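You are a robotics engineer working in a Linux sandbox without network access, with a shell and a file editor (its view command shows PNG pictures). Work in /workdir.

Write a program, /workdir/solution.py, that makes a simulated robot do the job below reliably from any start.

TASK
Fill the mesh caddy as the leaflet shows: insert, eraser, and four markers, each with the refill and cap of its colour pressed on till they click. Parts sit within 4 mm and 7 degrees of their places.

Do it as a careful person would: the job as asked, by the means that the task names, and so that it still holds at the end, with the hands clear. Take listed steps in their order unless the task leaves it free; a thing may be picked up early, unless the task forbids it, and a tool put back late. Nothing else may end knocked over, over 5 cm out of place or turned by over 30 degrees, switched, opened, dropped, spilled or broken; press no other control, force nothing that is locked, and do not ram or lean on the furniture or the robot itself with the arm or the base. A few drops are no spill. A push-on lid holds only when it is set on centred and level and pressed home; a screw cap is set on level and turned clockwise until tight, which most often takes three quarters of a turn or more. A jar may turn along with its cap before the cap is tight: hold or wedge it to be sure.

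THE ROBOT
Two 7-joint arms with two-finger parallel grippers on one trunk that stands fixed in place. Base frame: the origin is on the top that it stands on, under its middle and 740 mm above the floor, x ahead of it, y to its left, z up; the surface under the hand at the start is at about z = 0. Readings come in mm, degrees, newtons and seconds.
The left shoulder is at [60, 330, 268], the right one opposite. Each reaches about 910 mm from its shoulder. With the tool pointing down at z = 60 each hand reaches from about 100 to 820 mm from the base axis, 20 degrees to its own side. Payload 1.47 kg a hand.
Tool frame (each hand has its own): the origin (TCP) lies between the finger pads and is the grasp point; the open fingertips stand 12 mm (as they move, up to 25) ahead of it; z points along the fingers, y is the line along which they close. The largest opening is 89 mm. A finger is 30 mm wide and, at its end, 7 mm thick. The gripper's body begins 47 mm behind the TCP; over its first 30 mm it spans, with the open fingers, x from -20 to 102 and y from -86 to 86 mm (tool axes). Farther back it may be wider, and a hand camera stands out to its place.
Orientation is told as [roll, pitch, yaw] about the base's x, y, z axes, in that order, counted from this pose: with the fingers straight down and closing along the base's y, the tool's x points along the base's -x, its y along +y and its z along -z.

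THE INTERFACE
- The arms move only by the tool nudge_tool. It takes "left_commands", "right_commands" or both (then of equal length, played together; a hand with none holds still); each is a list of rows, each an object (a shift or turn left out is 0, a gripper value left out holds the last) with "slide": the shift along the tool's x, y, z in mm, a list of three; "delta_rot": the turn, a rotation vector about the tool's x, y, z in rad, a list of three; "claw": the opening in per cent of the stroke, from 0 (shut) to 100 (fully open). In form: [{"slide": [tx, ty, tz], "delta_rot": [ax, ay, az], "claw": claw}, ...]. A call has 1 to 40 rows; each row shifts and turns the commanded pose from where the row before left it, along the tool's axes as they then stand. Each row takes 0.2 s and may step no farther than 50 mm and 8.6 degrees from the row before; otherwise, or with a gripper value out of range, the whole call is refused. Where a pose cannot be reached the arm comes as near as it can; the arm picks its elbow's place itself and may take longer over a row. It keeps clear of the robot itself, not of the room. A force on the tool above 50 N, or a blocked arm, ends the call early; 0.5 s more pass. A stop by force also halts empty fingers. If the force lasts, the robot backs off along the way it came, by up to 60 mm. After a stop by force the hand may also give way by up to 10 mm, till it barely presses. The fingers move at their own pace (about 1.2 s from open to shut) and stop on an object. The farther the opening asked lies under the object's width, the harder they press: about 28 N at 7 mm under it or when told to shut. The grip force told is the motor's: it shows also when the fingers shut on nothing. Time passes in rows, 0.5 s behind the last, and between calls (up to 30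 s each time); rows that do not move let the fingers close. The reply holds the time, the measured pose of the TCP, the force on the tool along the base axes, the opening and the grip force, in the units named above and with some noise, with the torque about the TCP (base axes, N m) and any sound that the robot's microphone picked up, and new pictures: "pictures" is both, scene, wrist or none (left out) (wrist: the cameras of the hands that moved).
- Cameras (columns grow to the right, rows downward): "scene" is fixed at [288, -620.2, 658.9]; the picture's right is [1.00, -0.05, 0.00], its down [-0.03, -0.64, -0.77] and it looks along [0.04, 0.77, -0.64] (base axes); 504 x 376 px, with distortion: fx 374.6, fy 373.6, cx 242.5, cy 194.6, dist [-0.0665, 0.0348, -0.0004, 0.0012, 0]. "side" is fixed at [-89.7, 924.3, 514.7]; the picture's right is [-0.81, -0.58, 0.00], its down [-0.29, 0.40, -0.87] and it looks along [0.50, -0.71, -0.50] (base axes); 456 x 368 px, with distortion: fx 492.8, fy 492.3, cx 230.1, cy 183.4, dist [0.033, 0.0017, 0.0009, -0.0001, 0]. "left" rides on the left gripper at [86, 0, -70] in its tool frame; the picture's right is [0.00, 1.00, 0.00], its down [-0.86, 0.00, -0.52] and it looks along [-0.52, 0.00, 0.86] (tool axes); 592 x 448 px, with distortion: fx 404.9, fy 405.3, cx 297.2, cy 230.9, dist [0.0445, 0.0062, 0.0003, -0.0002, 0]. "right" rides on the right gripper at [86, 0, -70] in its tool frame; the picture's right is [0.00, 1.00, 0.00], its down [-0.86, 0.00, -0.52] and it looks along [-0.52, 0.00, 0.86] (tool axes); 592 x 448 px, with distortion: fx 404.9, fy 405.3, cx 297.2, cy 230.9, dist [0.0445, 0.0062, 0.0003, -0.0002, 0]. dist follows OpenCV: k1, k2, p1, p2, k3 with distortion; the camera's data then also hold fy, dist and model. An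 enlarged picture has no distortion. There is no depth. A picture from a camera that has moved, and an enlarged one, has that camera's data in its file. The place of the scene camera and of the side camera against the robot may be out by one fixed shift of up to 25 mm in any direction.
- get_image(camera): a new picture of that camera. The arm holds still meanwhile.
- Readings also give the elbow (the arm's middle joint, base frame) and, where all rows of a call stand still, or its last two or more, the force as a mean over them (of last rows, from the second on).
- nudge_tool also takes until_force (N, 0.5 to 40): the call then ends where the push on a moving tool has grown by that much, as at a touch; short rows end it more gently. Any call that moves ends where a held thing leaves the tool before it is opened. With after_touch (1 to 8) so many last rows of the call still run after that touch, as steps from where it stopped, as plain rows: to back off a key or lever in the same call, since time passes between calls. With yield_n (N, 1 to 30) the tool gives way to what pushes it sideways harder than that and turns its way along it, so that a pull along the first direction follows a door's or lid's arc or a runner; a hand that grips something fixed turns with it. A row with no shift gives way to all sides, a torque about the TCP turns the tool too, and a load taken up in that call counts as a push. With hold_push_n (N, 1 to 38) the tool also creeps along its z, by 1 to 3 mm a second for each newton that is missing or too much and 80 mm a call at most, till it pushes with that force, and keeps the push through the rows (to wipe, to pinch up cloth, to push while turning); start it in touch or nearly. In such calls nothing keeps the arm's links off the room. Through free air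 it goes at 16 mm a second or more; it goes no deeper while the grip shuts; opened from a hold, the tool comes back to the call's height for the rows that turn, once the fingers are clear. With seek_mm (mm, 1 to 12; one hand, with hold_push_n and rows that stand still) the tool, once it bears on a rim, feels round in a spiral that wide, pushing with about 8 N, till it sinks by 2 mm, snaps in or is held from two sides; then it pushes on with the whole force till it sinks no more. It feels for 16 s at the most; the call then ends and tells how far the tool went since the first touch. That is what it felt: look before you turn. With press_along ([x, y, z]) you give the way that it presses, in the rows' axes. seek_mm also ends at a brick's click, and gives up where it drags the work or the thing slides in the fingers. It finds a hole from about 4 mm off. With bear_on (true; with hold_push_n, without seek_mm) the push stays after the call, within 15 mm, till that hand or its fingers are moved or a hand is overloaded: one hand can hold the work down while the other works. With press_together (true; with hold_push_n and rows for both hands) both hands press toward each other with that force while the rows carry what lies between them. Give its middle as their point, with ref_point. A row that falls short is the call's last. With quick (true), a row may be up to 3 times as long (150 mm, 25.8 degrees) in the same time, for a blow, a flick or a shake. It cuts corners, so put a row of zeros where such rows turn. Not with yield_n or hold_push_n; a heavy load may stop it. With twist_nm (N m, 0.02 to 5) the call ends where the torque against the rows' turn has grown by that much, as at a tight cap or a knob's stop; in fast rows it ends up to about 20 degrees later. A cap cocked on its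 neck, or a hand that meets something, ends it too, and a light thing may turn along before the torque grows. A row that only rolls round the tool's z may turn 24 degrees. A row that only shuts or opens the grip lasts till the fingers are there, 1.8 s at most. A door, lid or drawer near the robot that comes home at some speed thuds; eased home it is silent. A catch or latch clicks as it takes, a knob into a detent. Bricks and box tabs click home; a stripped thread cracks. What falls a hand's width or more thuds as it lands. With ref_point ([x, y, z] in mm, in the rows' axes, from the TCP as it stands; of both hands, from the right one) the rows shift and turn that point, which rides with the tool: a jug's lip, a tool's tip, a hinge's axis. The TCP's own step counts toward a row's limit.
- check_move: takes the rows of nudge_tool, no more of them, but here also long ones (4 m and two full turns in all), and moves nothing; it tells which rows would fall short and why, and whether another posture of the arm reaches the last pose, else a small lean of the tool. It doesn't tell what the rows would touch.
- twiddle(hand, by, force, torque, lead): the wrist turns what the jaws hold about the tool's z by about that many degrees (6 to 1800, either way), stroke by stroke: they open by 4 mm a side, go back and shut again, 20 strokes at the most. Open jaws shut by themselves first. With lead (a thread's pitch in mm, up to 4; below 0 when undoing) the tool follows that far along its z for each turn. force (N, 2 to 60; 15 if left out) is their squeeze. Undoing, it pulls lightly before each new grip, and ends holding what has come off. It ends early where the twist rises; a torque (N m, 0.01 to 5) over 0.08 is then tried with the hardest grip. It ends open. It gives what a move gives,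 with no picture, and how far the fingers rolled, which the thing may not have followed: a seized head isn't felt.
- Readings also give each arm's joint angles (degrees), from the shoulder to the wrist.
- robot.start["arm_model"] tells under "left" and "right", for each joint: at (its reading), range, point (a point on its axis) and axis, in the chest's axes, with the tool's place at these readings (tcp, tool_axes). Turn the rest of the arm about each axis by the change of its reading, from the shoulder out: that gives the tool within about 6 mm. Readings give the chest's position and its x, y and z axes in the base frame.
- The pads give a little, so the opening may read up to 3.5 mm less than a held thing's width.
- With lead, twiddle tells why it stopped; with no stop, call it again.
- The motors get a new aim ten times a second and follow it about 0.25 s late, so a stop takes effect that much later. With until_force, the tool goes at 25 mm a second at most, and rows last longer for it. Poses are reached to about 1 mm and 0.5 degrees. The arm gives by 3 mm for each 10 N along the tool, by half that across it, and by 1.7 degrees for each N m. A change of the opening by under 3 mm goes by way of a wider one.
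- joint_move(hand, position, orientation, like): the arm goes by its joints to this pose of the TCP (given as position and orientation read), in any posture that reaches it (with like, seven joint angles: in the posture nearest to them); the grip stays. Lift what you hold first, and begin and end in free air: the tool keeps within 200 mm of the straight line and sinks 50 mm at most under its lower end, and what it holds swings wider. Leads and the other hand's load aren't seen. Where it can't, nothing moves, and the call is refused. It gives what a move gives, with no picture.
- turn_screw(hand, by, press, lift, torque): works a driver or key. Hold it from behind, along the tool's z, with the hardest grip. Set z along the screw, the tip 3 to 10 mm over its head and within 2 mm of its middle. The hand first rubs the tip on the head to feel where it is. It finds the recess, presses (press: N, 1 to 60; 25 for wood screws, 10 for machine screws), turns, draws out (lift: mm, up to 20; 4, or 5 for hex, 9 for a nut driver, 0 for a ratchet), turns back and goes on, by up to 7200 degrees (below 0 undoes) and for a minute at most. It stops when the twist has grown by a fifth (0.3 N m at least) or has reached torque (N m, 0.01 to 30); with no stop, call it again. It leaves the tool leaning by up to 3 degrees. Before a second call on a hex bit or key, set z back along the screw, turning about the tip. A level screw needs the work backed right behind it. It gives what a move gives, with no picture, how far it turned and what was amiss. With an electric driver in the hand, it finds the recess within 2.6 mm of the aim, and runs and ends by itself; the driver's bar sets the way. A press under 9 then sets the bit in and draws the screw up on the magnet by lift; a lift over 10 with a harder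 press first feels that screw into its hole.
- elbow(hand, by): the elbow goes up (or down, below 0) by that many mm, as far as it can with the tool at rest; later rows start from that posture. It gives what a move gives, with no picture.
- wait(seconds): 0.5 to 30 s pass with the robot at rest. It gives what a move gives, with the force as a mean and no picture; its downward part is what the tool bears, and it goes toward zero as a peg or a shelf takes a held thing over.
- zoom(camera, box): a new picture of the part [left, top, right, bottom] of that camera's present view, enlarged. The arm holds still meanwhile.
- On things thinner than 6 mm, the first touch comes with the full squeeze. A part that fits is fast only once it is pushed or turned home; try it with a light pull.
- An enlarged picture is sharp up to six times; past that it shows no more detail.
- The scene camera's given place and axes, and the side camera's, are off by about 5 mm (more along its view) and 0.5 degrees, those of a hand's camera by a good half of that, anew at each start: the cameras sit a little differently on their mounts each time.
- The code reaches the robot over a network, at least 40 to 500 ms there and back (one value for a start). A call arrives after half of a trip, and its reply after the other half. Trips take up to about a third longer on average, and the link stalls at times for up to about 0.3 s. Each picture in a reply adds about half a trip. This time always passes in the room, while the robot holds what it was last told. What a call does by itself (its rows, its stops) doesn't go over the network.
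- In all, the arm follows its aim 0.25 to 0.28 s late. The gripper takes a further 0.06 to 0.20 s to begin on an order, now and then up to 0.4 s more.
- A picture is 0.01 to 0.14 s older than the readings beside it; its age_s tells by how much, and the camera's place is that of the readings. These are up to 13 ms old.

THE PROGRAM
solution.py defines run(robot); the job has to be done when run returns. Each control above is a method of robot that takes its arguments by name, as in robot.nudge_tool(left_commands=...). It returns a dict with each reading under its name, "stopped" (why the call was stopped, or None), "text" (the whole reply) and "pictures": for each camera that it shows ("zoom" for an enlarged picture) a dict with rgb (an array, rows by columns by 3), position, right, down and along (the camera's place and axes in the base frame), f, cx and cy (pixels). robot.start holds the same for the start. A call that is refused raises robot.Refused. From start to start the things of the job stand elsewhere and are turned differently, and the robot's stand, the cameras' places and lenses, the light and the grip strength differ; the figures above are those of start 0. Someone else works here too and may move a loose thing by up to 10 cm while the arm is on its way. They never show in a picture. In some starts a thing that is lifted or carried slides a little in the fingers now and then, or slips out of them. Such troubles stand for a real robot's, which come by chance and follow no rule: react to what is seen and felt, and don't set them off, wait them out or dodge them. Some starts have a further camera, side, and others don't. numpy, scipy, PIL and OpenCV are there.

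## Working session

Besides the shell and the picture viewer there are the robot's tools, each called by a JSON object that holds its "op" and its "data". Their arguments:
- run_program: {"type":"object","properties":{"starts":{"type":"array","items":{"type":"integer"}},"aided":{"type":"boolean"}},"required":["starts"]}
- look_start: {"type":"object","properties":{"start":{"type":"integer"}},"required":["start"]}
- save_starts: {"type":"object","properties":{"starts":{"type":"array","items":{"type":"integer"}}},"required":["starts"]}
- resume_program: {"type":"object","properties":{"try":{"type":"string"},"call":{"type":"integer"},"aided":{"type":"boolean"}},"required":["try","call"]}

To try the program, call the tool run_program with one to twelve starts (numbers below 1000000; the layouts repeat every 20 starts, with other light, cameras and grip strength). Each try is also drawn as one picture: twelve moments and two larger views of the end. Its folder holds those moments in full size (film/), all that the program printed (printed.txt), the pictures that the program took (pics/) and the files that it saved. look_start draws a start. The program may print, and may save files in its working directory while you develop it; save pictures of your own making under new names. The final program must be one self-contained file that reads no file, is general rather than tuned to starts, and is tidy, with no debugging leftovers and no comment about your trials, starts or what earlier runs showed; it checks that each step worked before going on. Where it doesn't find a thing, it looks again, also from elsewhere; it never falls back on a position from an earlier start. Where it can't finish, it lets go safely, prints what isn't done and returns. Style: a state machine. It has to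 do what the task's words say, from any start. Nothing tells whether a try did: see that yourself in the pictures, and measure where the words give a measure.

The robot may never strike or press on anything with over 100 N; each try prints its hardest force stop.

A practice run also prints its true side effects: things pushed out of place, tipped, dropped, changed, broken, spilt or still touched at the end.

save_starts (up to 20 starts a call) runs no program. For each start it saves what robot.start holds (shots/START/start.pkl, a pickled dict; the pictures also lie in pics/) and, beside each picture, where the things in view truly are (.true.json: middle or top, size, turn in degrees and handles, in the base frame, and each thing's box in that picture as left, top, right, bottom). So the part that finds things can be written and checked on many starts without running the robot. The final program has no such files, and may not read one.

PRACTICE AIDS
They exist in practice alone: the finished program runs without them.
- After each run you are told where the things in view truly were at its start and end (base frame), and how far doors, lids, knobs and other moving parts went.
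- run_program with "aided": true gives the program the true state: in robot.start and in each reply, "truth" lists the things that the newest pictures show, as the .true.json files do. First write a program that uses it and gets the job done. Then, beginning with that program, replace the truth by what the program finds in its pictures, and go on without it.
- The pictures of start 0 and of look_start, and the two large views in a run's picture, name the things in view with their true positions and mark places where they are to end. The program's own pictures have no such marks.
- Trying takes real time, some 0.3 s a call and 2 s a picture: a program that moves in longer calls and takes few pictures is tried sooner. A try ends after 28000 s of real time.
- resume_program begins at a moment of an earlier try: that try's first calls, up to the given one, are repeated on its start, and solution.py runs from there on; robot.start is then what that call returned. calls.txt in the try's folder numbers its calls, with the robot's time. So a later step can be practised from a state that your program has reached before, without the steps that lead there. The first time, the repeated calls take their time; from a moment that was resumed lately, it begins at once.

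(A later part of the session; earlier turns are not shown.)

{"op": "run_program", "data": {"starts": [200,201,203,204,205,207,208,209,212,214,217,219], "aided": true}}

```text
start 200: the program ran to its end; ended at 2005 s after 1221 calls; force stops 0; side effects: none; picture: runs/029_start200/film.png
truly, at the start (base frame, mm): mesh caddy middle [378.0, 79.0, 22.0], turned 40.0 degrees; pen insert middle [274.0, -200.0, 26.0], turned 177.0 degrees; board eraser middle [377.0, 556.0, 16.0], turned 22.0 degrees; black marker barrel middle [359.0, 315.0, 10.0], turned 103.0 degrees; red marker barrel middle [303.0, 459.0, 10.0], turned 106.0 degrees; blue marker barrel middle [294.0, 234.0, 10.0], turned 67.0 degrees; green marker barrel middle [266.0, 378.0, 10.0], turned 87.0 degrees; black refill middle [451.0, -144.0, 51.0], turned -85.0 degrees; black pen cap middle [222.0, 140.0, 23.0], turned 90.0 degrees; red refill middle [444.0, -60.0, 51.0], turned -85.0 degrees; red pen cap middle [237.0, 68.0, 23.0], turned -52.0 degrees; blue refill middle [455.0, -186.0, 51.0], turned -85.0 degrees; blue pen cap middle [388.0, -273.0, 23.0], turned -37.0 degrees; green refill middle [448.0, -102.0, 51.0], turned -85.0 degrees; green pen cap middle [126.0, 34.0, 23.0], turned -62.0 degrees; leaflet middle [614.0, 151.0, 133.0], turned -87.0 degrees
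truly, at the end (base frame, mm): mesh caddy middle [378.0, 80.0, 22.0], turned 40.0 degrees; pen insert middle [357.0, 103.0, 30.0], turned -140.0 degrees; board eraser middle [399.0, 55.0, 20.0], turned -140.0 degrees; black marker barrel middle [316.0, 69.0, 52.0], turned 87.0 degrees; red marker barrel middle [343.0, 93.0, 52.0], turned -61.0 degrees; blue marker barrel middle [371.0, 115.0, 52.0], turned 100.0 degrees; green marker barrel middle [397.0, 140.0, 52.0], turned 145.0 degrees; black refill middle [316.0, 69.0, 80.0], turned -156.0 degrees; black pen cap middle [316.0, 69.0, 112.0], turned 100.0 degrees; red refill middle [343.0, 93.0, 80.0], turned -78.0 degrees; red pen cap middle [343.0, 93.0, 112.0], turned -180.0 degrees; blue refill middle [371.0, 115.0, 80.0], turned 11.0 degrees; blue pen cap middle [371.0, 115.0, 112.0], turned 49.0 degrees; green refill middle [397.0, 140.0, 80.0], turned 41.0 degrees; green pen cap middle [397.0, 140.0, 112.0], turned 8.0 degrees
Setback: injected drop.
Setback: the insert is not in the caddy.
Setback: the rack is not where it was.
Setback: the red refill is not where it was.
Setback: injected drop.
Setback: the red barrel is not in the insert.
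Setback: injected drop.
Setback: the blue refill is not in the blue barrel.
Setback: the green cap is not where it was.
Setback: injected drop.
Setback: the black cap is not in the black barrel.
Setback: injected drop.
Setback: the eraser is not in the caddy.
The caddy is filled.

start 201: the program ran to its end; ended at 2906 s after 1801 calls; force stops 2, the hardest at 50 N; side effects: none; picture: runs/029_start201/film.png
truly, at the start (base frame, mm): mesh caddy middle [361.0, -16.0, 22.0], turned 44.0 degrees; pen insert middle [375.0, -240.0, 26.0], turned 77.0 degrees; board eraser middle [171.0, 399.0, 16.0], turned -180.0 degrees; black marker barrel middle [265.0, 211.0, 10.0], turned 101.0 degrees; red marker barrel middle [324.0, 338.0, 10.0], turned 113.0 degrees; blue marker barrel middle [208.0, 139.0, 10.0], turned 89.0 degrees; green marker barrel middle [398.0, 188.0, 10.0], turned 88.0 degrees; black refill middle [259.0, -274.0, 51.0], turned -82.0 degrees; black pen cap middle [193.0, -274.0, 23.0], turned -93.0 degrees; red refill middle [247.0, -191.0, 51.0], turned -82.0 degrees; red pen cap middle [77.0, -197.0, 23.0], turned 76.0 degrees; blue refill middle [265.0, -315.0, 51.0], turned -82.0 degrees; blue pen cap middle [171.0, 13.0, 23.0], turned 94.0 degrees; green refill middle [253.0, -232.0, 51.0], turned -82.0 degrees; green pen cap middle [389.0, -444.0, 23.0], turned -116.0 degrees; index card box middle [585.0, -440.0, 45.0], turned -95.0 degrees
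truly, at the end (base frame, mm): mesh caddy middle [360.0, -17.0, 22.0], turned 44.0 degrees; pen insert middle [337.0, 6.0, 30.0], turned 45.0 degrees; board eraser middle [171.0, 399.0, 16.0], turned -180.0 degrees; black marker barrel middle [298.0, -33.0, 52.0], turned -151.0 degrees; red marker barrel middle [325.0, -6.0, 52.0], turned -135.0 degrees; blue marker barrel middle [349.0, 20.0, 52.0], turned 28.0 degrees; green marker barrel middle [376.0, 44.0, 52.0], turned -92.0 degrees; black refill middle [298.0, -33.0, 80.0], turned 61.0 degrees; black pen cap middle [241.0, 157.0, 23.0], turned -95.0 degrees; red refill middle [325.0, -6.0, 80.0], turned -67.0 degrees; red pen cap middle [325.0, -6.0, 112.0], turned 60.0 degrees; blue refill middle [349.0, 20.0, 80.0], turned -30.0 degrees; blue pen cap middle [349.0, 20.0, 112.0], turned 83.0 degrees; green refill middle [376.0, 44.0, 80.0], turned -119.0 degrees; green pen cap middle [376.0, 44.0, 112.0], turned -29.0 degrees
Setback: the insert is not where it was.
Setback: injected drop.
Setback: the insert is not in the caddy.
Setback: injected drop.
Setback: the blue barrel is not in the insert.
Setback: the right arm was stopped on its way.
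Setback: the right arm was stopped on its way.
Setback: injected drop.
Setback: the black refill is not in the black barrel.
Setback: the black refill is not where it was.
Setback: injected drop.
Setback: the black cap is not in the black barrel.
Setback: there is too little room around the black cap.
Setback: the black cap does not go into the black barrel.
Setback: the black cap does not go into the black barrel.
Setback: the black cap does not go into the black barrel.
Setback: the black cap does not go into the black barrel.
Setback: the black cap does not go into the black barrel.
Setback: the black cap does not go into the black barrel.
Not done: black cap, eraser.

start 203: the program ran to its end; ended at 3541 s after 1916 calls; force stops 5, the hardest at 52 N; side effects: none; picture: runs/029_start203/film.png
truly, at the start (base frame, mm): mesh caddy middle [351.0, -39.0, 22.0], turned 89.0 degrees; pen insert middle [492.0, -247.0, 26.0], turned -91.0 degrees; board eraser middle [468.0, 170.0, 16.0], turned 68.0 degrees; black marker barrel middle [352.0, 218.0, 10.0], turned 83.0 degrees; red marker barrel middle [320.0, 345.0, 10.0], turned 81.0 degrees; blue marker barrel middle [268.0, 95.0, 10.0], turned 113.0 degrees; green marker barrel middle [222.0, 212.0, 10.0], turned 68.0 degrees; black refill middle [348.0, -300.0, 51.0], turned -95.0 degrees; black pen cap middle [171.0, -387.0, 23.0], turned -178.0 degrees; red refill middle [355.0, -216.0, 51.0], turned -95.0 degrees; red pen cap middle [183.0, 4.0, 23.0], turned 138.0 degrees; blue refill middle [345.0, -342.0, 51.0], turned -95.0 degrees; blue pen cap middle [220.0, -280.0, 23.0], turned -97.0 degrees; green refill middle [352.0, -258.0, 51.0], turned -95.0 degrees; green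 pen cap middle [248.0, -106.0, 23.0], turned -172.0 degrees; leaflet middle [647.0, 27.0, 133.0], turned -89.0 degrees
truly, at the end (base frame, mm): mesh caddy middle [351.0, -39.0, 22.0], turned 89.0 degrees; pen insert middle [319.0, -38.0, 30.0], turned -91.0 degrees; board eraser middle [258.0, 179.0, 55.0], turned 180.0 degrees; black marker barrel middle [318.0, -93.0, 52.0], turned 15.0 degrees; red marker barrel middle [319.0, -55.0, 52.0], turned -108.0 degrees; blue marker barrel middle [319.0, -20.0, 52.0], turned -110.0 degrees; green marker barrel middle [320.0, 16.0, 52.0], turned -62.0 degrees; black refill middle [318.0, -93.0, 80.0], turned -136.0 degrees; black pen cap middle [318.0, -93.0, 112.0], turned 133.0 degrees; red refill middle [319.0, -55.0, 80.0], turned -77.0 degrees; red pen cap middle [319.0, -55.0, 112.0], turned -130.0 degrees; blue refill middle [319.0, -20.0, 80.0], turned -93.0 degrees; blue pen cap middle [319.0, -20.0, 112.0], turned -14.0 degrees; green refill middle [320.0, 16.0, 80.0], turned -91.0 degrees; green pen cap middle [320.0, 16.0, 112.0], turned 120.0 degrees
Setback: injected drop.
Setback: the insert is not in the caddy.
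Setback: injected drop.
Setback: the black barrel is not in the insert.
Setback: the black barrel is nowhere to be seen.
Setback: the black barrel is nowhere to be seen.
Setback: the black barrel is nowhere to be seen.
Setback: the black barrel is nowhere to be seen.
Setback: the black barrel is not where it was.
Setback: the left arm finds no way to the work.
Setback: injected drop.
Setback: the red refill is not in the red barrel.
Setback: the right arm was stopped on its way.
Setback: the right arm was stopped on its way.
Setback: the right arm was stopped on its way.
Setback: the right arm was stopped on its way.
Setback: the right arm was stopped on its way.
Setback: the blue cap is not where it was.
Setback: injected drop.
Setback: the red cap is not in the red barrel.
Setback: injected drop.
Setback: the eraser is not in the caddy.
Setback: the left hand met something on its way down.
Setback: the fingers met something at the eraser.
Setback: the fingers met something at the eraser.
Setback: the eraser is not where it was.
Setback: the eraser is not where it was.
Setback: the eraser is not where it was.
Setback: the eraser is not where it was.
Not done: eraser.

start 204: the program ran to its end; ended at 3037 s after 1492 calls; force stops 0; side effects: none; picture: runs/029_start204/film.png
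truly, at the start (base frame, mm): mesh caddy middle [270.0, 8.0, 22.0], turned 82.0 degrees; pen insert middle [467.0, -136.0, 26.0], turned 89.0 degrees; board eraser middle [486.0, 26.0, 16.0], turned 127.0 degrees; black marker barrel middle [346.0, 202.0, 10.0], turned 90.0 degrees; red marker barrel middle [417.0, 377.0, 10.0], turned 68.0 degrees; blue marker barrel middle [357.0, 148.0, 10.0], turned 90.0 degrees; green marker barrel middle [351.0, 268.0, 10.0], turned 72.0 degrees; black refill middle [349.0, -229.0, 51.0], turned -93.0 degrees; black pen cap middle [109.0, -133.0, 23.0], turned -28.0 degrees; red refill middle [354.0, -145.0, 51.0], turned -93.0 degrees; red pen cap middle [274.0, -280.0, 23.0], turned -83.0 degrees; blue refill middle [347.0, -271.0, 51.0], turned -93.0 degrees; blue pen cap middle [322.0, -441.0, 23.0], turned -79.0 degrees; green refill middle [351.0, -187.0, 51.0], turned -93.0 degrees; green pen cap middle [280.0, -323.0, 23.0], turned 88.0 degrees; leaflet middle [657.0, 77.0, 133.0], turned -89.0 degrees
truly, at the end (base frame, mm): mesh caddy middle [270.0, 8.0, 22.0], turned 82.0 degrees; pen insert middle [239.0, 12.0, 30.0], turned 82.0 degrees; board eraser middle [298.0, 3.0, 20.0], turned 82.0 degrees; black marker barrel middle [230.0, -40.0, 52.0], turned -82.0 degrees; red marker barrel middle [235.0, -6.0, 52.0], turned -132.0 degrees; blue marker barrel middle [241.0, 29.0, 52.0], turned -120.0 degrees; green marker barrel middle [245.0, 65.0, 52.0], turned -128.0 degrees; black refill middle [230.0, -40.0, 80.0], turned -52.0 degrees; black pen cap middle [230.0, -40.0, 112.0], turned -4.0 degrees; red refill middle [235.0, -6.0, 80.0], turned -103.0 degrees; red pen cap middle [235.0, -6.0, 112.0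], turned -18.0 degrees; blue refill middle [241.0, 29.0, 80.0], turned 63.0 degrees; blue pen cap middle [241.0, 29.0, 112.0], turned 18.0 degrees; green refill middle [245.0, 65.0, 80.0], turned -98.0 degrees; green pen cap middle [245.0, 65.0, 112.0], turned 140.0 degrees
Setback: injected drop.
Setback: the caddy is not where it was.
Setback: the insert is not in the caddy.
Setback: injected drop.
Setback: the black barrel is not in the insert.
Setback: injected drop.
Setback: the blue refill is not in the blue barrel.
Setback: injected drop.
Setback: the green cap is not in the green barrel.
Setback: the blue cap is not where it was.
Setback: injected drop.
Setback: the eraser is not in the caddy.
The caddy is filled.

start 205: the program ran to its end; ended at 1309 s after 737 calls; force stops 0; side effects: none; picture: runs/029_start205/film.png
truly, at the start (base frame, mm): mesh caddy middle [430.0, 103.0, 22.0], turned -69.0 degrees; pen insert middle [235.0, 141.0, 26.0], turned -153.0 degrees; board eraser middle [511.0, 359.0, 16.0], turned 32.0 degrees; black marker barrel middle [444.0, 258.0, 10.0], turned 102.0 degrees; red marker barrel middle [288.0, 448.0, 10.0], turned 105.0 degrees; blue marker barrel middle [278.0, 272.0, 10.0], turned 96.0 degrees; green marker barrel middle [237.0, 352.0, 10.0], turned 110.0 degrees; black refill middle [343.0, -172.0, 51.0], turned -94.0 degrees; black pen cap middle [127.0, -212.0, 23.0], turned -37.0 degrees; red refill middle [349.0, -88.0, 51.0], turned -94.0 degrees; red pen cap middle [485.0, -167.0, 23.0], turned -36.0 degrees; blue refill middle [340.0, -214.0, 51.0], turned -94.0 degrees; blue pen cap middle [164.0, -113.0, 23.0], turned -2.0 degrees; green refill middle [346.0, -130.0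, 51.0], turned -94.0 degrees; green pen cap middle [439.0, -93.0, 23.0], turned -90.0 degrees; refill rack middle [345.0, -151.0, 18.0], turned -94.0 degrees
truly, at the end (base frame, mm): mesh caddy middle [431.0, 104.0, 22.0], turned -70.0 degrees; pen insert middle [462.0, 116.0, 30.0], turned 110.0 degrees; board eraser middle [511.0, 359.0, 16.0], turned 32.0 degrees; black marker barrel middle [442.0, 167.0, 52.0], turned 51.0 degrees; red marker barrel middle [454.0, 133.0, 52.0], turned 5.0 degrees; blue marker barrel middle [467.0, 97.0, 52.0], turned -86.0 degrees; green marker barrel middle [480.0, 65.0, 52.0], turned 80.0 degrees; black refill middle [442.0, 167.0, 80.0], turned -85.0 degrees; black pen cap middle [127.0, -212.0, 23.0], turned -37.0 degrees; red refill middle [454.0, 133.0, 80.0], turned -74.0 degrees; red pen cap middle [485.0, -167.0, 23.0], turned -36.0 degrees; blue refill middle [454.0, 2.0, 47.0], turned -76.0 degrees; blue pen cap middle [164.0, -113.0, 23.0], turned -2.0 degrees; green refill middle [346.0, -130.0, 51.0], turned -94.0 degrees; green pen cap middle [439.0, -93.0, 23.0], turned -90.0 degrees
Setback: injected drop.
Setback: injected drop.
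Setback: the red barrel is not in the insert.
Setback: injected drop.
Setback: the blue refill is not in the blue barrel.
Setback: the blue refill is not where it was.
Setback: the blue refill is not where it was.
Setback: the blue refill is not where it was.
Setback: the blue refill is not where it was.
Setback: the blue refill is not where it was.
Setback: the blue refill is not where it was.
Setback: the blue refill is not where it was.
Not done: blue refill, green refill, black cap, red cap, blue cap, green cap, eraser.

start 207: the program ran to its end; ended at 1434 s after 774 calls; force stops 0; side effects: none; picture: runs/029_start207/film.png
truly, at the start (base frame, mm): mesh caddy middle [278.0, 17.0, 22.0], turned 61.0 degrees; pen insert middle [296.0, -175.0, 26.0], turned 167.0 degrees; board eraser middle [576.0, 242.0, 16.0], turned -101.0 degrees; black marker barrel middle [218.0, 220.0, 10.0], turned 97.0 degrees; red marker barrel middle [318.0, 345.0, 10.0], turned 108.0 degrees; blue marker barrel middle [367.0, 193.0, 10.0], turned 90.0 degrees; green marker barrel middle [417.0, 286.0, 10.0], turned 92.0 degrees; black refill middle [424.0, -254.0, 51.0], turned -98.0 degrees; black pen cap middle [466.0, -77.0, 23.0], turned 25.0 degrees; red refill middle [435.0, -171.0, 51.0], turned -98.0 degrees; red pen cap middle [404.0, 12.0, 23.0], turned 148.0 degrees; blue refill middle [418.0, -296.0, 51.0], turned -98.0 degrees; blue pen cap middle [128.0, -241.0, 23.0], turned -94.0 degrees; green refill middle [430.0, -213.0, 51.0], turned -98.0 degrees; green pen cap middle [263.0, -312.0, 23.0], turned -155.0 degrees; refill rack middle [427.0, -233.0, 18.0], turned -98.0 degrees
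truly, at the end (base frame, mm): mesh caddy middle [278.0, 17.0, 22.0], turned 61.0 degrees; pen insert middle [250.0, 34.0, 30.0], turned -119.0 degrees; board eraser middle [576.0, 242.0, 16.0], turned -101.0 degrees; black marker barrel middle [261.0, 24.0, 104.0], turned 144.0 degrees; red marker barrel middle [318.0, 345.0, 10.0], turned 108.0 degrees; blue marker barrel middle [367.0, 193.0, 10.0], turned 90.0 degrees; green marker barrel middle [417.0, 286.0, 10.0], turned 92.0 degrees; black refill middle [424.0, -254.0, 51.0], turned -98.0 degrees; black pen cap middle [466.0, -77.0, 23.0], turned 25.0 degrees; red refill middle [435.0, -171.0, 51.0], turned -98.0 degrees; red pen cap middle [404.0, 12.0, 23.0], turned 148.0 degrees; blue refill middle [418.0, -296.0, 51.0], turned -98.0 degrees; blue pen cap middle [128.0, -241.0, 23.0], turned -94.0 degrees; green refill middle [430.0, -213.0, 51.0], turned -98.0 degrees; green pen cap middle [263.0, -312.0, 23.0], turned -155.0 degrees
Setback: injected drop.
Setback: the insert is not in the caddy.
Setback: injected drop.
Setback: the black barrel is not in the insert.
Setback: the black barrel is nowhere to be seen.
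Setback: the black barrel is not where it was.
Setback: the black barrel is nowhere to be seen.
Setback: the black barrel is nowhere to be seen.
Setback: the black barrel is not where it was.
Setback: the black barrel is nowhere to be seen.
Setback: the black barrel is nowhere to be seen.
Not done: black barrel, red barrel, blue barrel, green barrel, black refill, red refill, blue refill, green refill, black cap, red cap, blue cap, green cap, eraser.

start 208: the program ran to its end; ended at 1765 s after 1113 calls; force stops 0; side effects: none; picture: runs/029_start208/film.png
truly, at the start (base frame, mm): mesh caddy middle [399.0, -167.0, 22.0], turned 170.0 degrees; pen insert middle [226.0, -508.0, 26.0], turned 130.0 degrees; board eraser middle [479.0, 223.0, 16.0], turned -152.0 degrees; black marker barrel middle [392.0, 114.0, 10.0], turned 81.0 degrees; red marker barrel middle [297.0, 225.0, 10.0], turned 85.0 degrees; blue marker barrel middle [214.0, -25.0, 10.0], turned 115.0 degrees; green marker barrel middle [238.0, 144.0, 10.0], turned 107.0 degrees; black refill middle [407.0, -413.0, 51.0], turned -85.0 degrees; black pen cap middle [367.0, -20.0, 23.0], turned 155.0 degrees; red refill middle [399.0, -329.0, 51.0], turned -85.0 degrees; red pen cap middle [322.0, -410.0, 23.0], turned 78.0 degrees; blue refill middle [411.0, -455.0, 51.0], turned -85.0 degrees; blue pen cap middle [438.0, 51.0, 23.0], turned 91.0 degrees; green refill middle [403.0, -371.0, 51.0], turned -85.0 degrees; green pen cap middle [479.0, -320.0, 23.0], turned -37.0 degrees; leaflet middle [625.0, -168.0, 133.0], turned -93.0 degrees
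truly, at the end (base frame, mm): mesh caddy middle [399.0, -167.0, 22.0], turned 170.0 degrees; pen insert middle [394.0, -201.0, 30.0], turned 170.0 degrees; board eraser middle [479.0, 223.0, 16.0], turned -152.0 degrees; black marker barrel middle [447.0, -209.0, 52.0], turned -85.0 degrees; red marker barrel middle [411.0, -203.0, 52.0], turned 5.0 degrees; blue marker barrel middle [376.0, -197.0, 52.0], turned 123.0 degrees; green marker barrel middle [341.0, -192.0, 52.0], turned -40.0 degrees; black refill middle [447.0, -209.0, 80.0], turned -26.0 degrees; black pen cap middle [367.0, -20.0, 23.0], turned 155.0 degrees; red refill middle [397.0, -332.0, 51.0], turned -69.0 degrees; red pen cap middle [322.0, -410.0, 23.0], turned 78.0 degrees; blue refill middle [410.0, -456.0, 51.0], turned -85.0 degrees; blue pen cap middle [438.0, 51.0, 23.0], turned 91.0 degrees; green refill middle [403.0, -372.0, 51.0], turned -85.0 degrees; green pen cap middle [479.0, -320.0, 23.0], turned -37.0 degrees
Setback: injected drop.
Setback: the insert is not in the caddy.
Setback: the right arm finds no way to the work.
Setback: a move of the left hand ended early.
Setback: the insert is not in the caddy.
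Setback: injected drop.
Setback: the blue barrel is not in the insert.
Setback: the red refill is not where it was.
Setback: the red refill is not where it was.
Setback: the red refill is not where it was.
Setback: the red refill is not where it was.
Setback: the red refill is not where it was.
Setback: the red refill is not where it was.
Setback: the red refill is not where it was.
Setback: the red refill is not where it was.
Setback: the red refill is not where it was.
Not done: red refill, blue refill, green refill, black cap, red cap, blue cap, green cap, eraser.

start 209: the program ran to its end; ended at 2205 s after 1132 calls; force stops 0; side effects: none; picture: runs/029_start209/film.png
truly, at the start (base frame, mm): mesh caddy middle [198.0, -78.0, 22.0], turned 5.0 degrees; pen insert middle [453.0, -219.0, 26.0], turned -113.0 degrees; board eraser middle [461.0, 317.0, 16.0], turned -176.0 degrees; black marker barrel middle [379.0, 215.0, 10.0], turned 100.0 degrees; red marker barrel middle [197.0, 314.0, 10.0], turned 115.0 degrees; blue marker barrel middle [327.0, 154.0, 10.0], turned 80.0 degrees; green marker barrel middle [206.0, 227.0, 10.0], turned 82.0 degrees; black refill middle [340.0, -280.0, 51.0], turned -68.0 degrees; black pen cap middle [336.0, -31.0, 23.0], turned -54.0 degrees; red refill middle [309.0, -202.0, 51.0], turned -68.0 degrees; red pen cap middle [416.0, 59.0, 23.0], turned -161.0 degrees; blue refill middle [356.0, -319.0, 51.0], turned -68.0 degrees; blue pen cap middle [243.0, 73.0, 23.0], turned -11.0 degrees; green refill middle [324.0, -241.0, 51.0], turned -68.0 degrees; green pen cap middle [241.0, -310.0, 23.0], turned -100.0 degrees; leaflet middle [628.0, 32.0, 133.0], turned -93.0 degrees
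truly, at the end (base frame, mm): mesh caddy middle [198.0, -78.0, 22.0], turned 5.0 degrees; pen insert middle [194.0, -46.0, 30.0], turned 5.0 degrees; board eraser middle [461.0, 317.0, 16.0], turned -176.0 degrees; black marker barrel middle [141.0, -50.0, 52.0], turned 50.0 degrees; red marker barrel middle [177.0, -46.0, 52.0], turned -20.0 degrees; blue marker barrel middle [213.0, -43.0, 52.0], turned -40.0 degrees; green marker barrel middle [249.0, -40.0, 52.0], turned -116.0 degrees; black refill middle [284.0, -139.0, 47.0], turned -44.0 degrees; black pen cap middle [336.0, -31.0, 23.0], turned -54.0 degrees; red refill middle [177.0, -46.0, 80.0], turned -37.0 degrees; red pen cap middle [416.0, 59.0, 23.0], turned -161.0 degrees; blue refill middle [213.0, -43.0, 80.0], turned -11.0 degrees; blue pen cap middle [243.0, 73.0, 23.0], turned -11.0 degrees; green refill middle [249.0, -40.0, 80.0], turned 3.0 degrees; green pen cap middle [241.0, -310.0, 23.0], turned -100.0 degrees
Setback: injected drop.
Setback: the insert is not in the caddy.
Setback: injected drop.
Setback: the red barrel is not in the insert.
Setback: injected drop.
Setback: the black refill is not in the black barrel.
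Setback: the black refill is nowhere to be seen.
Setback: the black refill is nowhere to be seen.
Setback: the black refill is nowhere to be seen.
Setback: the black refill is nowhere to be seen.
Setback: the black refill is nowhere to be seen.
Setback: the black refill is nowhere to be seen.
Setback: the black refill is nowhere to be seen.
Not done: black refill, black cap, red cap, blue cap, green cap, eraser.

start 212: the program ran to its end; ended at 3186 s after 1884 calls; force stops 0; side effects: none; picture: runs/029_start212/film.png
truly, at the start (base frame, mm): mesh caddy middle [355.0, 30.0, 22.0], turned -152.0 degrees; pen insert middle [75.0, -155.0, 26.0], turned -91.0 degrees; board eraser middle [370.0, 426.0, 16.0], turned -6.0 degrees; black marker barrel middle [332.0, 208.0, 10.0], turned 98.0 degrees; red marker barrel middle [239.0, 339.0, 10.0], turned 112.0 degrees; blue marker barrel middle [371.0, 160.0, 10.0], turned 88.0 degrees; green marker barrel middle [451.0, 288.0, 10.0], turned 90.0 degrees; black refill middle [269.0, -229.0, 51.0], turned -88.0 degrees; black pen cap middle [443.0, -126.0, 23.0], turned 18.0 degrees; red refill middle [266.0, -145.0, 51.0], turned -88.0 degrees; red pen cap middle [394.0, -124.0, 23.0], turned -89.0 degrees; blue refill middle [271.0, -271.0, 51.0], turned -88.0 degrees; blue pen cap middle [161.0, 144.0, 23.0], turned -31.0 degrees; green refill middle [268.0, -187.0, 51.0], turned -88.0 degrees; green pen cap middle [190.0, -265.0, 23.0], turned -131.0 degrees; leaflet middle [614.0, -11.0, 133.0], turned -90.0 degrees
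truly, at the end (base frame, mm): mesh caddy middle [355.0, 30.0, 22.0], turned -152.0 degrees; pen insert middle [371.0, 1.0, 30.0], turned 28.0 degrees; board eraser middle [370.0, 426.0, 16.0], turned -6.0 degrees; black marker barrel middle [420.0, 27.0, 52.0], turned 72.0 degrees; red marker barrel middle [387.0, 9.0, 52.0], turned 43.0 degrees; blue marker barrel middle [355.0, -9.0, 52.0], turned 42.0 degrees; green marker barrel middle [323.0, -26.0, 52.0], turned 166.0 degrees; black refill middle [420.0, 27.0, 80.0], turned -137.0 degrees; black pen cap middle [420.0, 27.0, 112.0], turned -122.0 degrees; red refill middle [387.0, 9.0, 80.0], turned -106.0 degrees; red pen cap middle [387.0, 9.0, 112.0], turned -46.0 degrees; blue refill middle [355.0, -9.0, 80.0], turned -63.0 degrees; blue pen cap middle [238.0, 193.0, 11.0], turned -138.0 degrees; green refill middle [323.0, -26.0, 80.0], turned 34.0 degrees; green pen cap middle [190.0, -265.0, 23.0], turned -131.0 degrees
Setback: injected drop.
Setback: the insert is not in the caddy.
Setback: injected drop.
Setback: the green barrel is not in the insert.
Setback: injected drop.
Setback: the black cap is not where it was.
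Setback: the green refill is not in the green barrel.
Setback: injected drop.
Setback: the blue cap is not in the blue barrel.
Setback: the blue cap does not go into the blue barrel.
Setback: the blue cap does not go into the blue barrel.
Setback: the blue cap does not go into the blue barrel.
Setback: the blue cap does not go into the blue barrel.
Setback: the blue cap does not go into the blue barrel.
Setback: the blue cap does not go into the blue barrel.
Setback: the blue cap does not go into the blue barrel.
Not done: blue cap, green cap, eraser.

start 214: the program ran to its end; ended at 2184 s after 1242 calls; force stops 0; side effects: none; picture: runs/029_start214/film.png
truly, at the start (base frame, mm): mesh caddy middle [363.0, 37.0, 22.0], turned 106.0 degrees; pen insert middle [371.0, -191.0, 26.0], turned 9.0 degrees; board eraser middle [424.0, 380.0, 16.0], turned -123.0 degrees; black marker barrel middle [400.0, 180.0, 10.0], turned 99.0 degrees; red marker barrel middle [235.0, 404.0, 10.0], turned 87.0 degrees; blue marker barrel middle [270.0, 250.0, 10.0], turned 73.0 degrees; green marker barrel middle [300.0, 321.0, 10.0], turned 107.0 degrees; black refill middle [219.0, -89.0, 51.0], turned -87.0 degrees; black pen cap middle [230.0, -373.0, 23.0], turned 159.0 degrees; red refill middle [214.0, -5.0, 51.0], turned -87.0 degrees; red pen cap middle [271.0, 173.0, 23.0], turned 4.0 degrees; blue refill middle [221.0, -130.0, 51.0], turned -87.0 degrees; blue pen cap middle [256.0, -306.0, 23.0], turned 42.0 degrees; green refill middle [217.0, -47.0, 51.0], turned -87.0 degrees; green pen cap middle [75.0, -167.0, 23.0], turned -69.0 degrees; leaflet middle [595.0, 122.0, 133.0], turned -89.0 degrees
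truly, at the end (base frame, mm): mesh caddy middle [363.0, 37.0, 22.0], turned 106.0 degrees; pen insert middle [331.0, 27.0, 30.0], turned 106.0 degrees; board eraser middle [393.0, 46.0, 20.0], turned -73.0 degrees; black marker barrel middle [346.0, -24.0, 52.0], turned 93.0 degrees; red marker barrel middle [335.0, 11.0, 52.0], turned -32.0 degrees; blue marker barrel middle [326.0, 44.0, 52.0], turned -59.0 degrees; green marker barrel middle [316.0, 80.0, 52.0], turned -109.0 degrees; black refill middle [346.0, -24.0, 80.0], turned -62.0 degrees; black pen cap middle [346.0, -24.0, 112.0], turned 103.0 degrees; red refill middle [335.0, 11.0, 80.0], turned 123.0 degrees; red pen cap middle [335.0, 11.0, 112.0], turned -31.0 degrees; blue refill middle [326.0, 44.0, 80.0], turned -44.0 degrees; blue pen cap middle [326.0, 44.0, 112.0], turned -48.0 degrees; green refill middle [316.0, 80.0, 80.0], turned 90.0 degrees; green pen cap middle [316.0, 80.0, 112.0], turned 74.0 degrees
Setback: injected drop.
Setback: the insert is not in the caddy.
Setback: injected drop.
Setback: the red cap is not where it was.
Setback: the red barrel is not in the insert.
Setback: injected drop.
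Setback: the green refill is not in the green barrel.
Setback: injected drop.
Setback: the green cap is not in the green barrel.
Setback: injected drop.
Setback: the eraser is not in the caddy.
The caddy is filled.

start 217: the program ran to its end; ended at 2415 s after 1296 calls; force stops 0; side effects: none; picture: runs/029_start217/film.png
truly, at the start (base frame, mm): mesh caddy middle [378.0, 34.0, 22.0], turned -86.0 degrees; pen insert middle [233.0, -284.0, 26.0], turned -37.0 degrees; board eraser middle [203.0, 166.0, 16.0], turned -111.0 degrees; black marker barrel middle [437.0, 222.0, 10.0], turned 133.0 degrees; red marker barrel middle [311.0, 366.0, 10.0], turned 62.0 degrees; blue marker barrel middle [312.0, 157.0, 10.0], turned 90.0 degrees; green marker barrel middle [314.0, 231.0, 10.0], turned 83.0 degrees; black refill middle [378.0, -278.0, 51.0], turned -71.0 degrees; black pen cap middle [478.0, -69.0, 23.0], turned 62.0 degrees; red refill middle [351.0, -199.0, 51.0], turned -71.0 degrees; red pen cap middle [202.0, -179.0, 23.0], turned -40.0 degrees; blue refill middle [391.0, -318.0, 51.0], turned -71.0 degrees; blue pen cap middle [261.0, -26.0, 23.0], turned -12.0 degrees; green refill middle [365.0, -238.0, 51.0], turned -71.0 degrees; green pen cap middle [372.0, -93.0, 23.0], turned -24.0 degrees; refill rack middle [371.0, -258.0, 18.0], turned -71.0 degrees
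truly, at the end (base frame, mm): mesh caddy middle [378.0, 35.0, 22.0], turned -86.0 degrees; pen insert middle [409.0, 37.0, 30.0], turned 95.0 degrees; board eraser middle [347.0, 34.0, 20.0], turned -84.0 degrees; black marker barrel middle [405.0, 92.0, 52.0], turned -100.0 degrees; red marker barrel middle [409.0, 56.0, 52.0], turned -9.0 degrees; blue marker barrel middle [411.0, 18.0, 52.0], turned -102.0 degrees; green marker barrel middle [414.0, -17.0, 52.0], turned 62.0 degrees; black refill middle [405.0, 92.0, 80.0], turned 170.0 degrees; black pen cap middle [405.0, 92.0, 112.0], turned -92.0 degrees; red refill middle [409.0, 56.0, 80.0], turned -99.0 degrees; red pen cap middle [409.0, 56.0, 112.0], turned -150.0 degrees; blue refill middle [411.0, 18.0, 80.0], turned -23.0 degrees; blue pen cap middle [411.0, 18.0, 112.0], turned -160.0 degrees; green refill middle [414.0, -17.0, 80.0], turned -40.0 degrees; green pen cap middle [414.0, -17.0, 112.0], turned -62.0 degrees
Setback: injected drop.
Setback: the insert is not in the caddy.
Setback: injected drop.
Setback: the red barrel is not in the insert.
Setback: injected drop.
Setback: the black refill is not in the black barrel.
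Setback: the black refill is not where it was.
Setback: the black refill is not where it was.
Setback: the black refill is not home in the black barrel.
Setback: the red cap is not where it was.
Setback: injected drop.
Setback: the blue cap is not in the blue barrel.
Setback: injected drop.
The caddy is filled.

start 219: the program ran to its end; ended at 582 s after 298 calls; force stops 0; side effects: none; picture: runs/029_start219/film.png
truly, at the start (base frame, mm): mesh caddy middle [340.0, 25.0, 22.0], turned 33.0 degrees; pen insert middle [470.0, -328.0, 26.0], turned -57.0 degrees; board eraser middle [479.0, 427.0, 16.0], turned -107.0 degrees; black marker barrel middle [367.0, 252.0, 10.0], turned 97.0 degrees; red marker barrel middle [337.0, 419.0, 10.0], turned 78.0 degrees; blue marker barrel middle [268.0, 185.0, 10.0], turned 93.0 degrees; green marker barrel middle [283.0, 324.0, 10.0], turned 86.0 degrees; black refill middle [343.0, -261.0, 51.0], turned -99.0 degrees; black pen cap middle [178.0, -31.0, 23.0], turned 135.0 degrees; red refill middle [356.0, -178.0, 51.0], turned -99.0 degrees; red pen cap middle [79.0, -188.0, 23.0], turned 135.0 degrees; blue refill middle [336.0, -302.0, 51.0], turned -99.0 degrees; blue pen cap middle [267.0, -261.0, 23.0], turned 73.0 degrees; green refill middle [349.0, -219.0, 51.0], turned -99.0 degrees; green pen cap middle [259.0, -132.0, 23.0], turned 170.0 degrees; leaflet middle [598.0, 57.0, 133.0], turned -80.0 degrees
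truly, at the end (base frame, mm): mesh caddy middle [340.0, 25.0, 22.0], turned 33.0 degrees; pen insert middle [448.0, -433.0, 23.0], turned 15.0 degrees; board eraser middle [479.0, 427.0, 16.0], turned -107.0 degrees; black marker barrel middle [367.0, 252.0, 10.0], turned 97.0 degrees; red marker barrel middle [337.0, 419.0, 10.0], turned 78.0 degrees; blue marker barrel middle [268.0, 185.0, 10.0], turned 93.0 degrees; green marker barrel middle [283.0, 324.0, 10.0], turned 86.0 degrees; black refill middle [343.0, -261.0, 51.0], turned -99.0 degrees; black pen cap middle [178.0, -31.0, 23.0], turned 135.0 degrees; red refill middle [356.0, -178.0, 51.0], turned -99.0 degrees; blue refill middle [336.0, -302.0, 51.0], turned -99.0 degrees; blue pen cap middle [267.0, -261.0, 23.0], turned 73.0 degrees; green refill middle [349.0, -219.0, 51.0], turned -99.0 degrees; green pen cap middle [259.0, -132.0, 23.0], turned 170.0 degrees
Setback: injected drop.
Setback: the insert is not in the caddy.
Setback: the right arm finds no way to the work.
Setback: the right hand met something on its way down.
Setback: the right hand met something on its way down.
Setback: the right hand met something on its way down.
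Setback: the right hand met something on its way down.
Setback: the right hand met something on its way down.
Setback: the right hand met something on its way down.
Not done: insert, black barrel, red barrel, blue barrel, green barrel, black refill, red refill, blue refill, green refill, black cap, red cap, blue cap, green cap, eraser.
```

```bash
cd /workdir
for s in 201 203; do echo "== $s"; grep -n -B7 -A2 "stopped=.*force\|stopped=.*block" runs/029_start$s/log.txt | grep -v "settle\|hold \|until" | grep -B6 -A1 "joint_move" | cut -c1-260 | head -24; done
```

```text
== 201
70-    #232 ODD joint_move 16.4s from [48.0,8.0,8.0,106.0,-12.0,94.0,-120.0] like [20.0,-2.0,0.0,125.0,25.0,62.0,162.0] got [29.0,-2.0,-9.0,125.0,24.0,62.0,162.0]
71-    v57 review moved black barrel ERR[1.1,6.2,0.3] tilt 90.0/90 -> ERR[0.8,-5.2,0.3] tilt 90.0/90
--
79-#256 t=489.2 r=574 examine insert right w=62.3 F=[-0.1,0.3,0.0]
--
222-#596 t=1102.0 r=1068 lift green barrel right w=20.4 F=[0.6,0.3,-0.9] lean=90
223-#598 t=1105.8 r=1071 put_down green barrel right w=20.4 F=[0.2,0.1,-0.5]
225-#606 t=1123.9 r=1083 choose green barrel right w=30.4 F=[-0.5,0.1,-0.1]
226-#606 t=1123.9 r=1086 approach green barrel left w=89.0 F=[-0.2,-0.5,-0.2]
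227-    #608 ODD joint_move 1.3s from [26.0,18.0,-2.0,60.0,1.0,40.0,53.0] like [-25.0,-2.0,-3.0,77.0,-2.0,46.0,51.0] got [21.0,14.0,-4.0,64.0,2.0,40.0,51.0]
228:    #608 joint_move t=1128.3 stopped=stopped (right hand): the force on the tool passed its limit at 50 N (the readings are from after the stop); t heard=None
229-  TROUBLE the right arm was stopped on its way
230-#608 t=1128.3 r=1088 recover green barrel left w=89.0 F=[0.7,-0.2,0.8]
231-#609 t=1130.8 r=1090 choose green barrel left w=30.7 F=[0.3,0.8,-0.6]
232-#609 t=1130.8 r=1091 approach green barrel left w=30.7 F=[0.3,0.8,-0.6]
233-    #610 ODD joint_move 2.7s from [21.0,14.0,-4.0,64.0,2.0,40.0,51.0] like [-36.0,6.0,-3.0,96.0,2.0,58.0,55.0] got [19.0,11.0,-5.0,68.0,3.0,40.0,50.0]
234:    #610 joint_move t=1133.5 stopped=stopped (right hand): the force on the tool passed its limit at 50 N (the readings are from after the stop); t heard=None
235-  TROUBLE the right arm was stopped on its way
== 203
51-#163 t=297.5 r=441 approach insert right w=88.3 F=[-0.1,0.2,-0.8]
52-    #164 ODD joint_move 14.1s from [57.0,12.0,0.0,114.0,-45.0,68.0,54.0] like [34.0,10.0,0.0,108.0,1.0,62.0,133.0] got [38.0,10.0,-5.0,108.0,2.0,62.0,132.0]
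53-#171 t=321.1 r=459 grip insert right w=62.3 F=[-0.2,0.9,-1.2]
--
56-#182 t=337.9 r=468 put_down insert right w=52.0 F=[-0.1,0.1,0.0]
58:    #188 nudge_tool t=354.5 stopped=stopped in row 23 (right hand): the force on the tool changed by as much as was asked; the commanded pose now  heard=None
59-#191 t=359.6 r=483 choose insert right w=62.6 F=[0.3,0.7,0.0]
60-#191 t=359.6 r=483 examine insert right w=62.6 F=[0.3,0.7,0.0]
--
64-#206 t=385.2 r=511 approach insert right w=88.8 F=[0.2,0.2,0.0]
65-    #207 ODD joint_move 10.4s from [-67.0,-4.0,-10.0,148.0,60.0,83.0,-132.0] like [-13.0,25.0,0.0,76.0,-10.0,124.0,-14.0] got [-13.0,25.0,0.0,76.0,-10.0,124.0,-14.0]
66-#214 t=405.2 r=523 grip insert right w=56.1 F=[0.0,-0.4,0.3]
--
315-#966 t=1887.7 r=1902 centre green refill right w=16.5 F=[0.7,0.0,0.8]
--
405-#1154 t=2199.5 r=2119 lift red refill right w=11.8 F=[-1.2,0.2,0.2] lean=-89
406-#1157 t=2206.6 r=2125 put_down red refill right w=11.8 F=[0.3,0.6,-0.3]
408-#1172 t=2238.6 r=2145 choose red refill right w=26.6 F=[0.1,0.6,0.1]
409-#1172 t=2238.6 r=2148 approach red refill left w=88.9 F=[0.4,0.0,-0.3]
410-    #1174 ODD joint_move 1.3s from [31.0,23.0,-25.0,81.0,-103.0,-3.0,51.0] like [-29.0,10.0,-15.0,89.0,-53.0,42.0,49.0] got [28.0,21.0,-23.0,83.0,-97.0,-2.0,49.0]
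411:    #1174 joint_move t=2244.9 stopped=stopped (right hand): the force on the tool passed its limit at 52 N (the readings are from after the stop); t heard=None
412-  TROUBLE the right arm was stopped on its way
413-#1174 t=2244.9 r=2151 recover red refill left w=88.9 F=[0.2,-0.1,-0.2]
414-#1175 t=2247.4 r=2152 choose red refill left w=26.8 F=[0.4,0.0,0.7]
```

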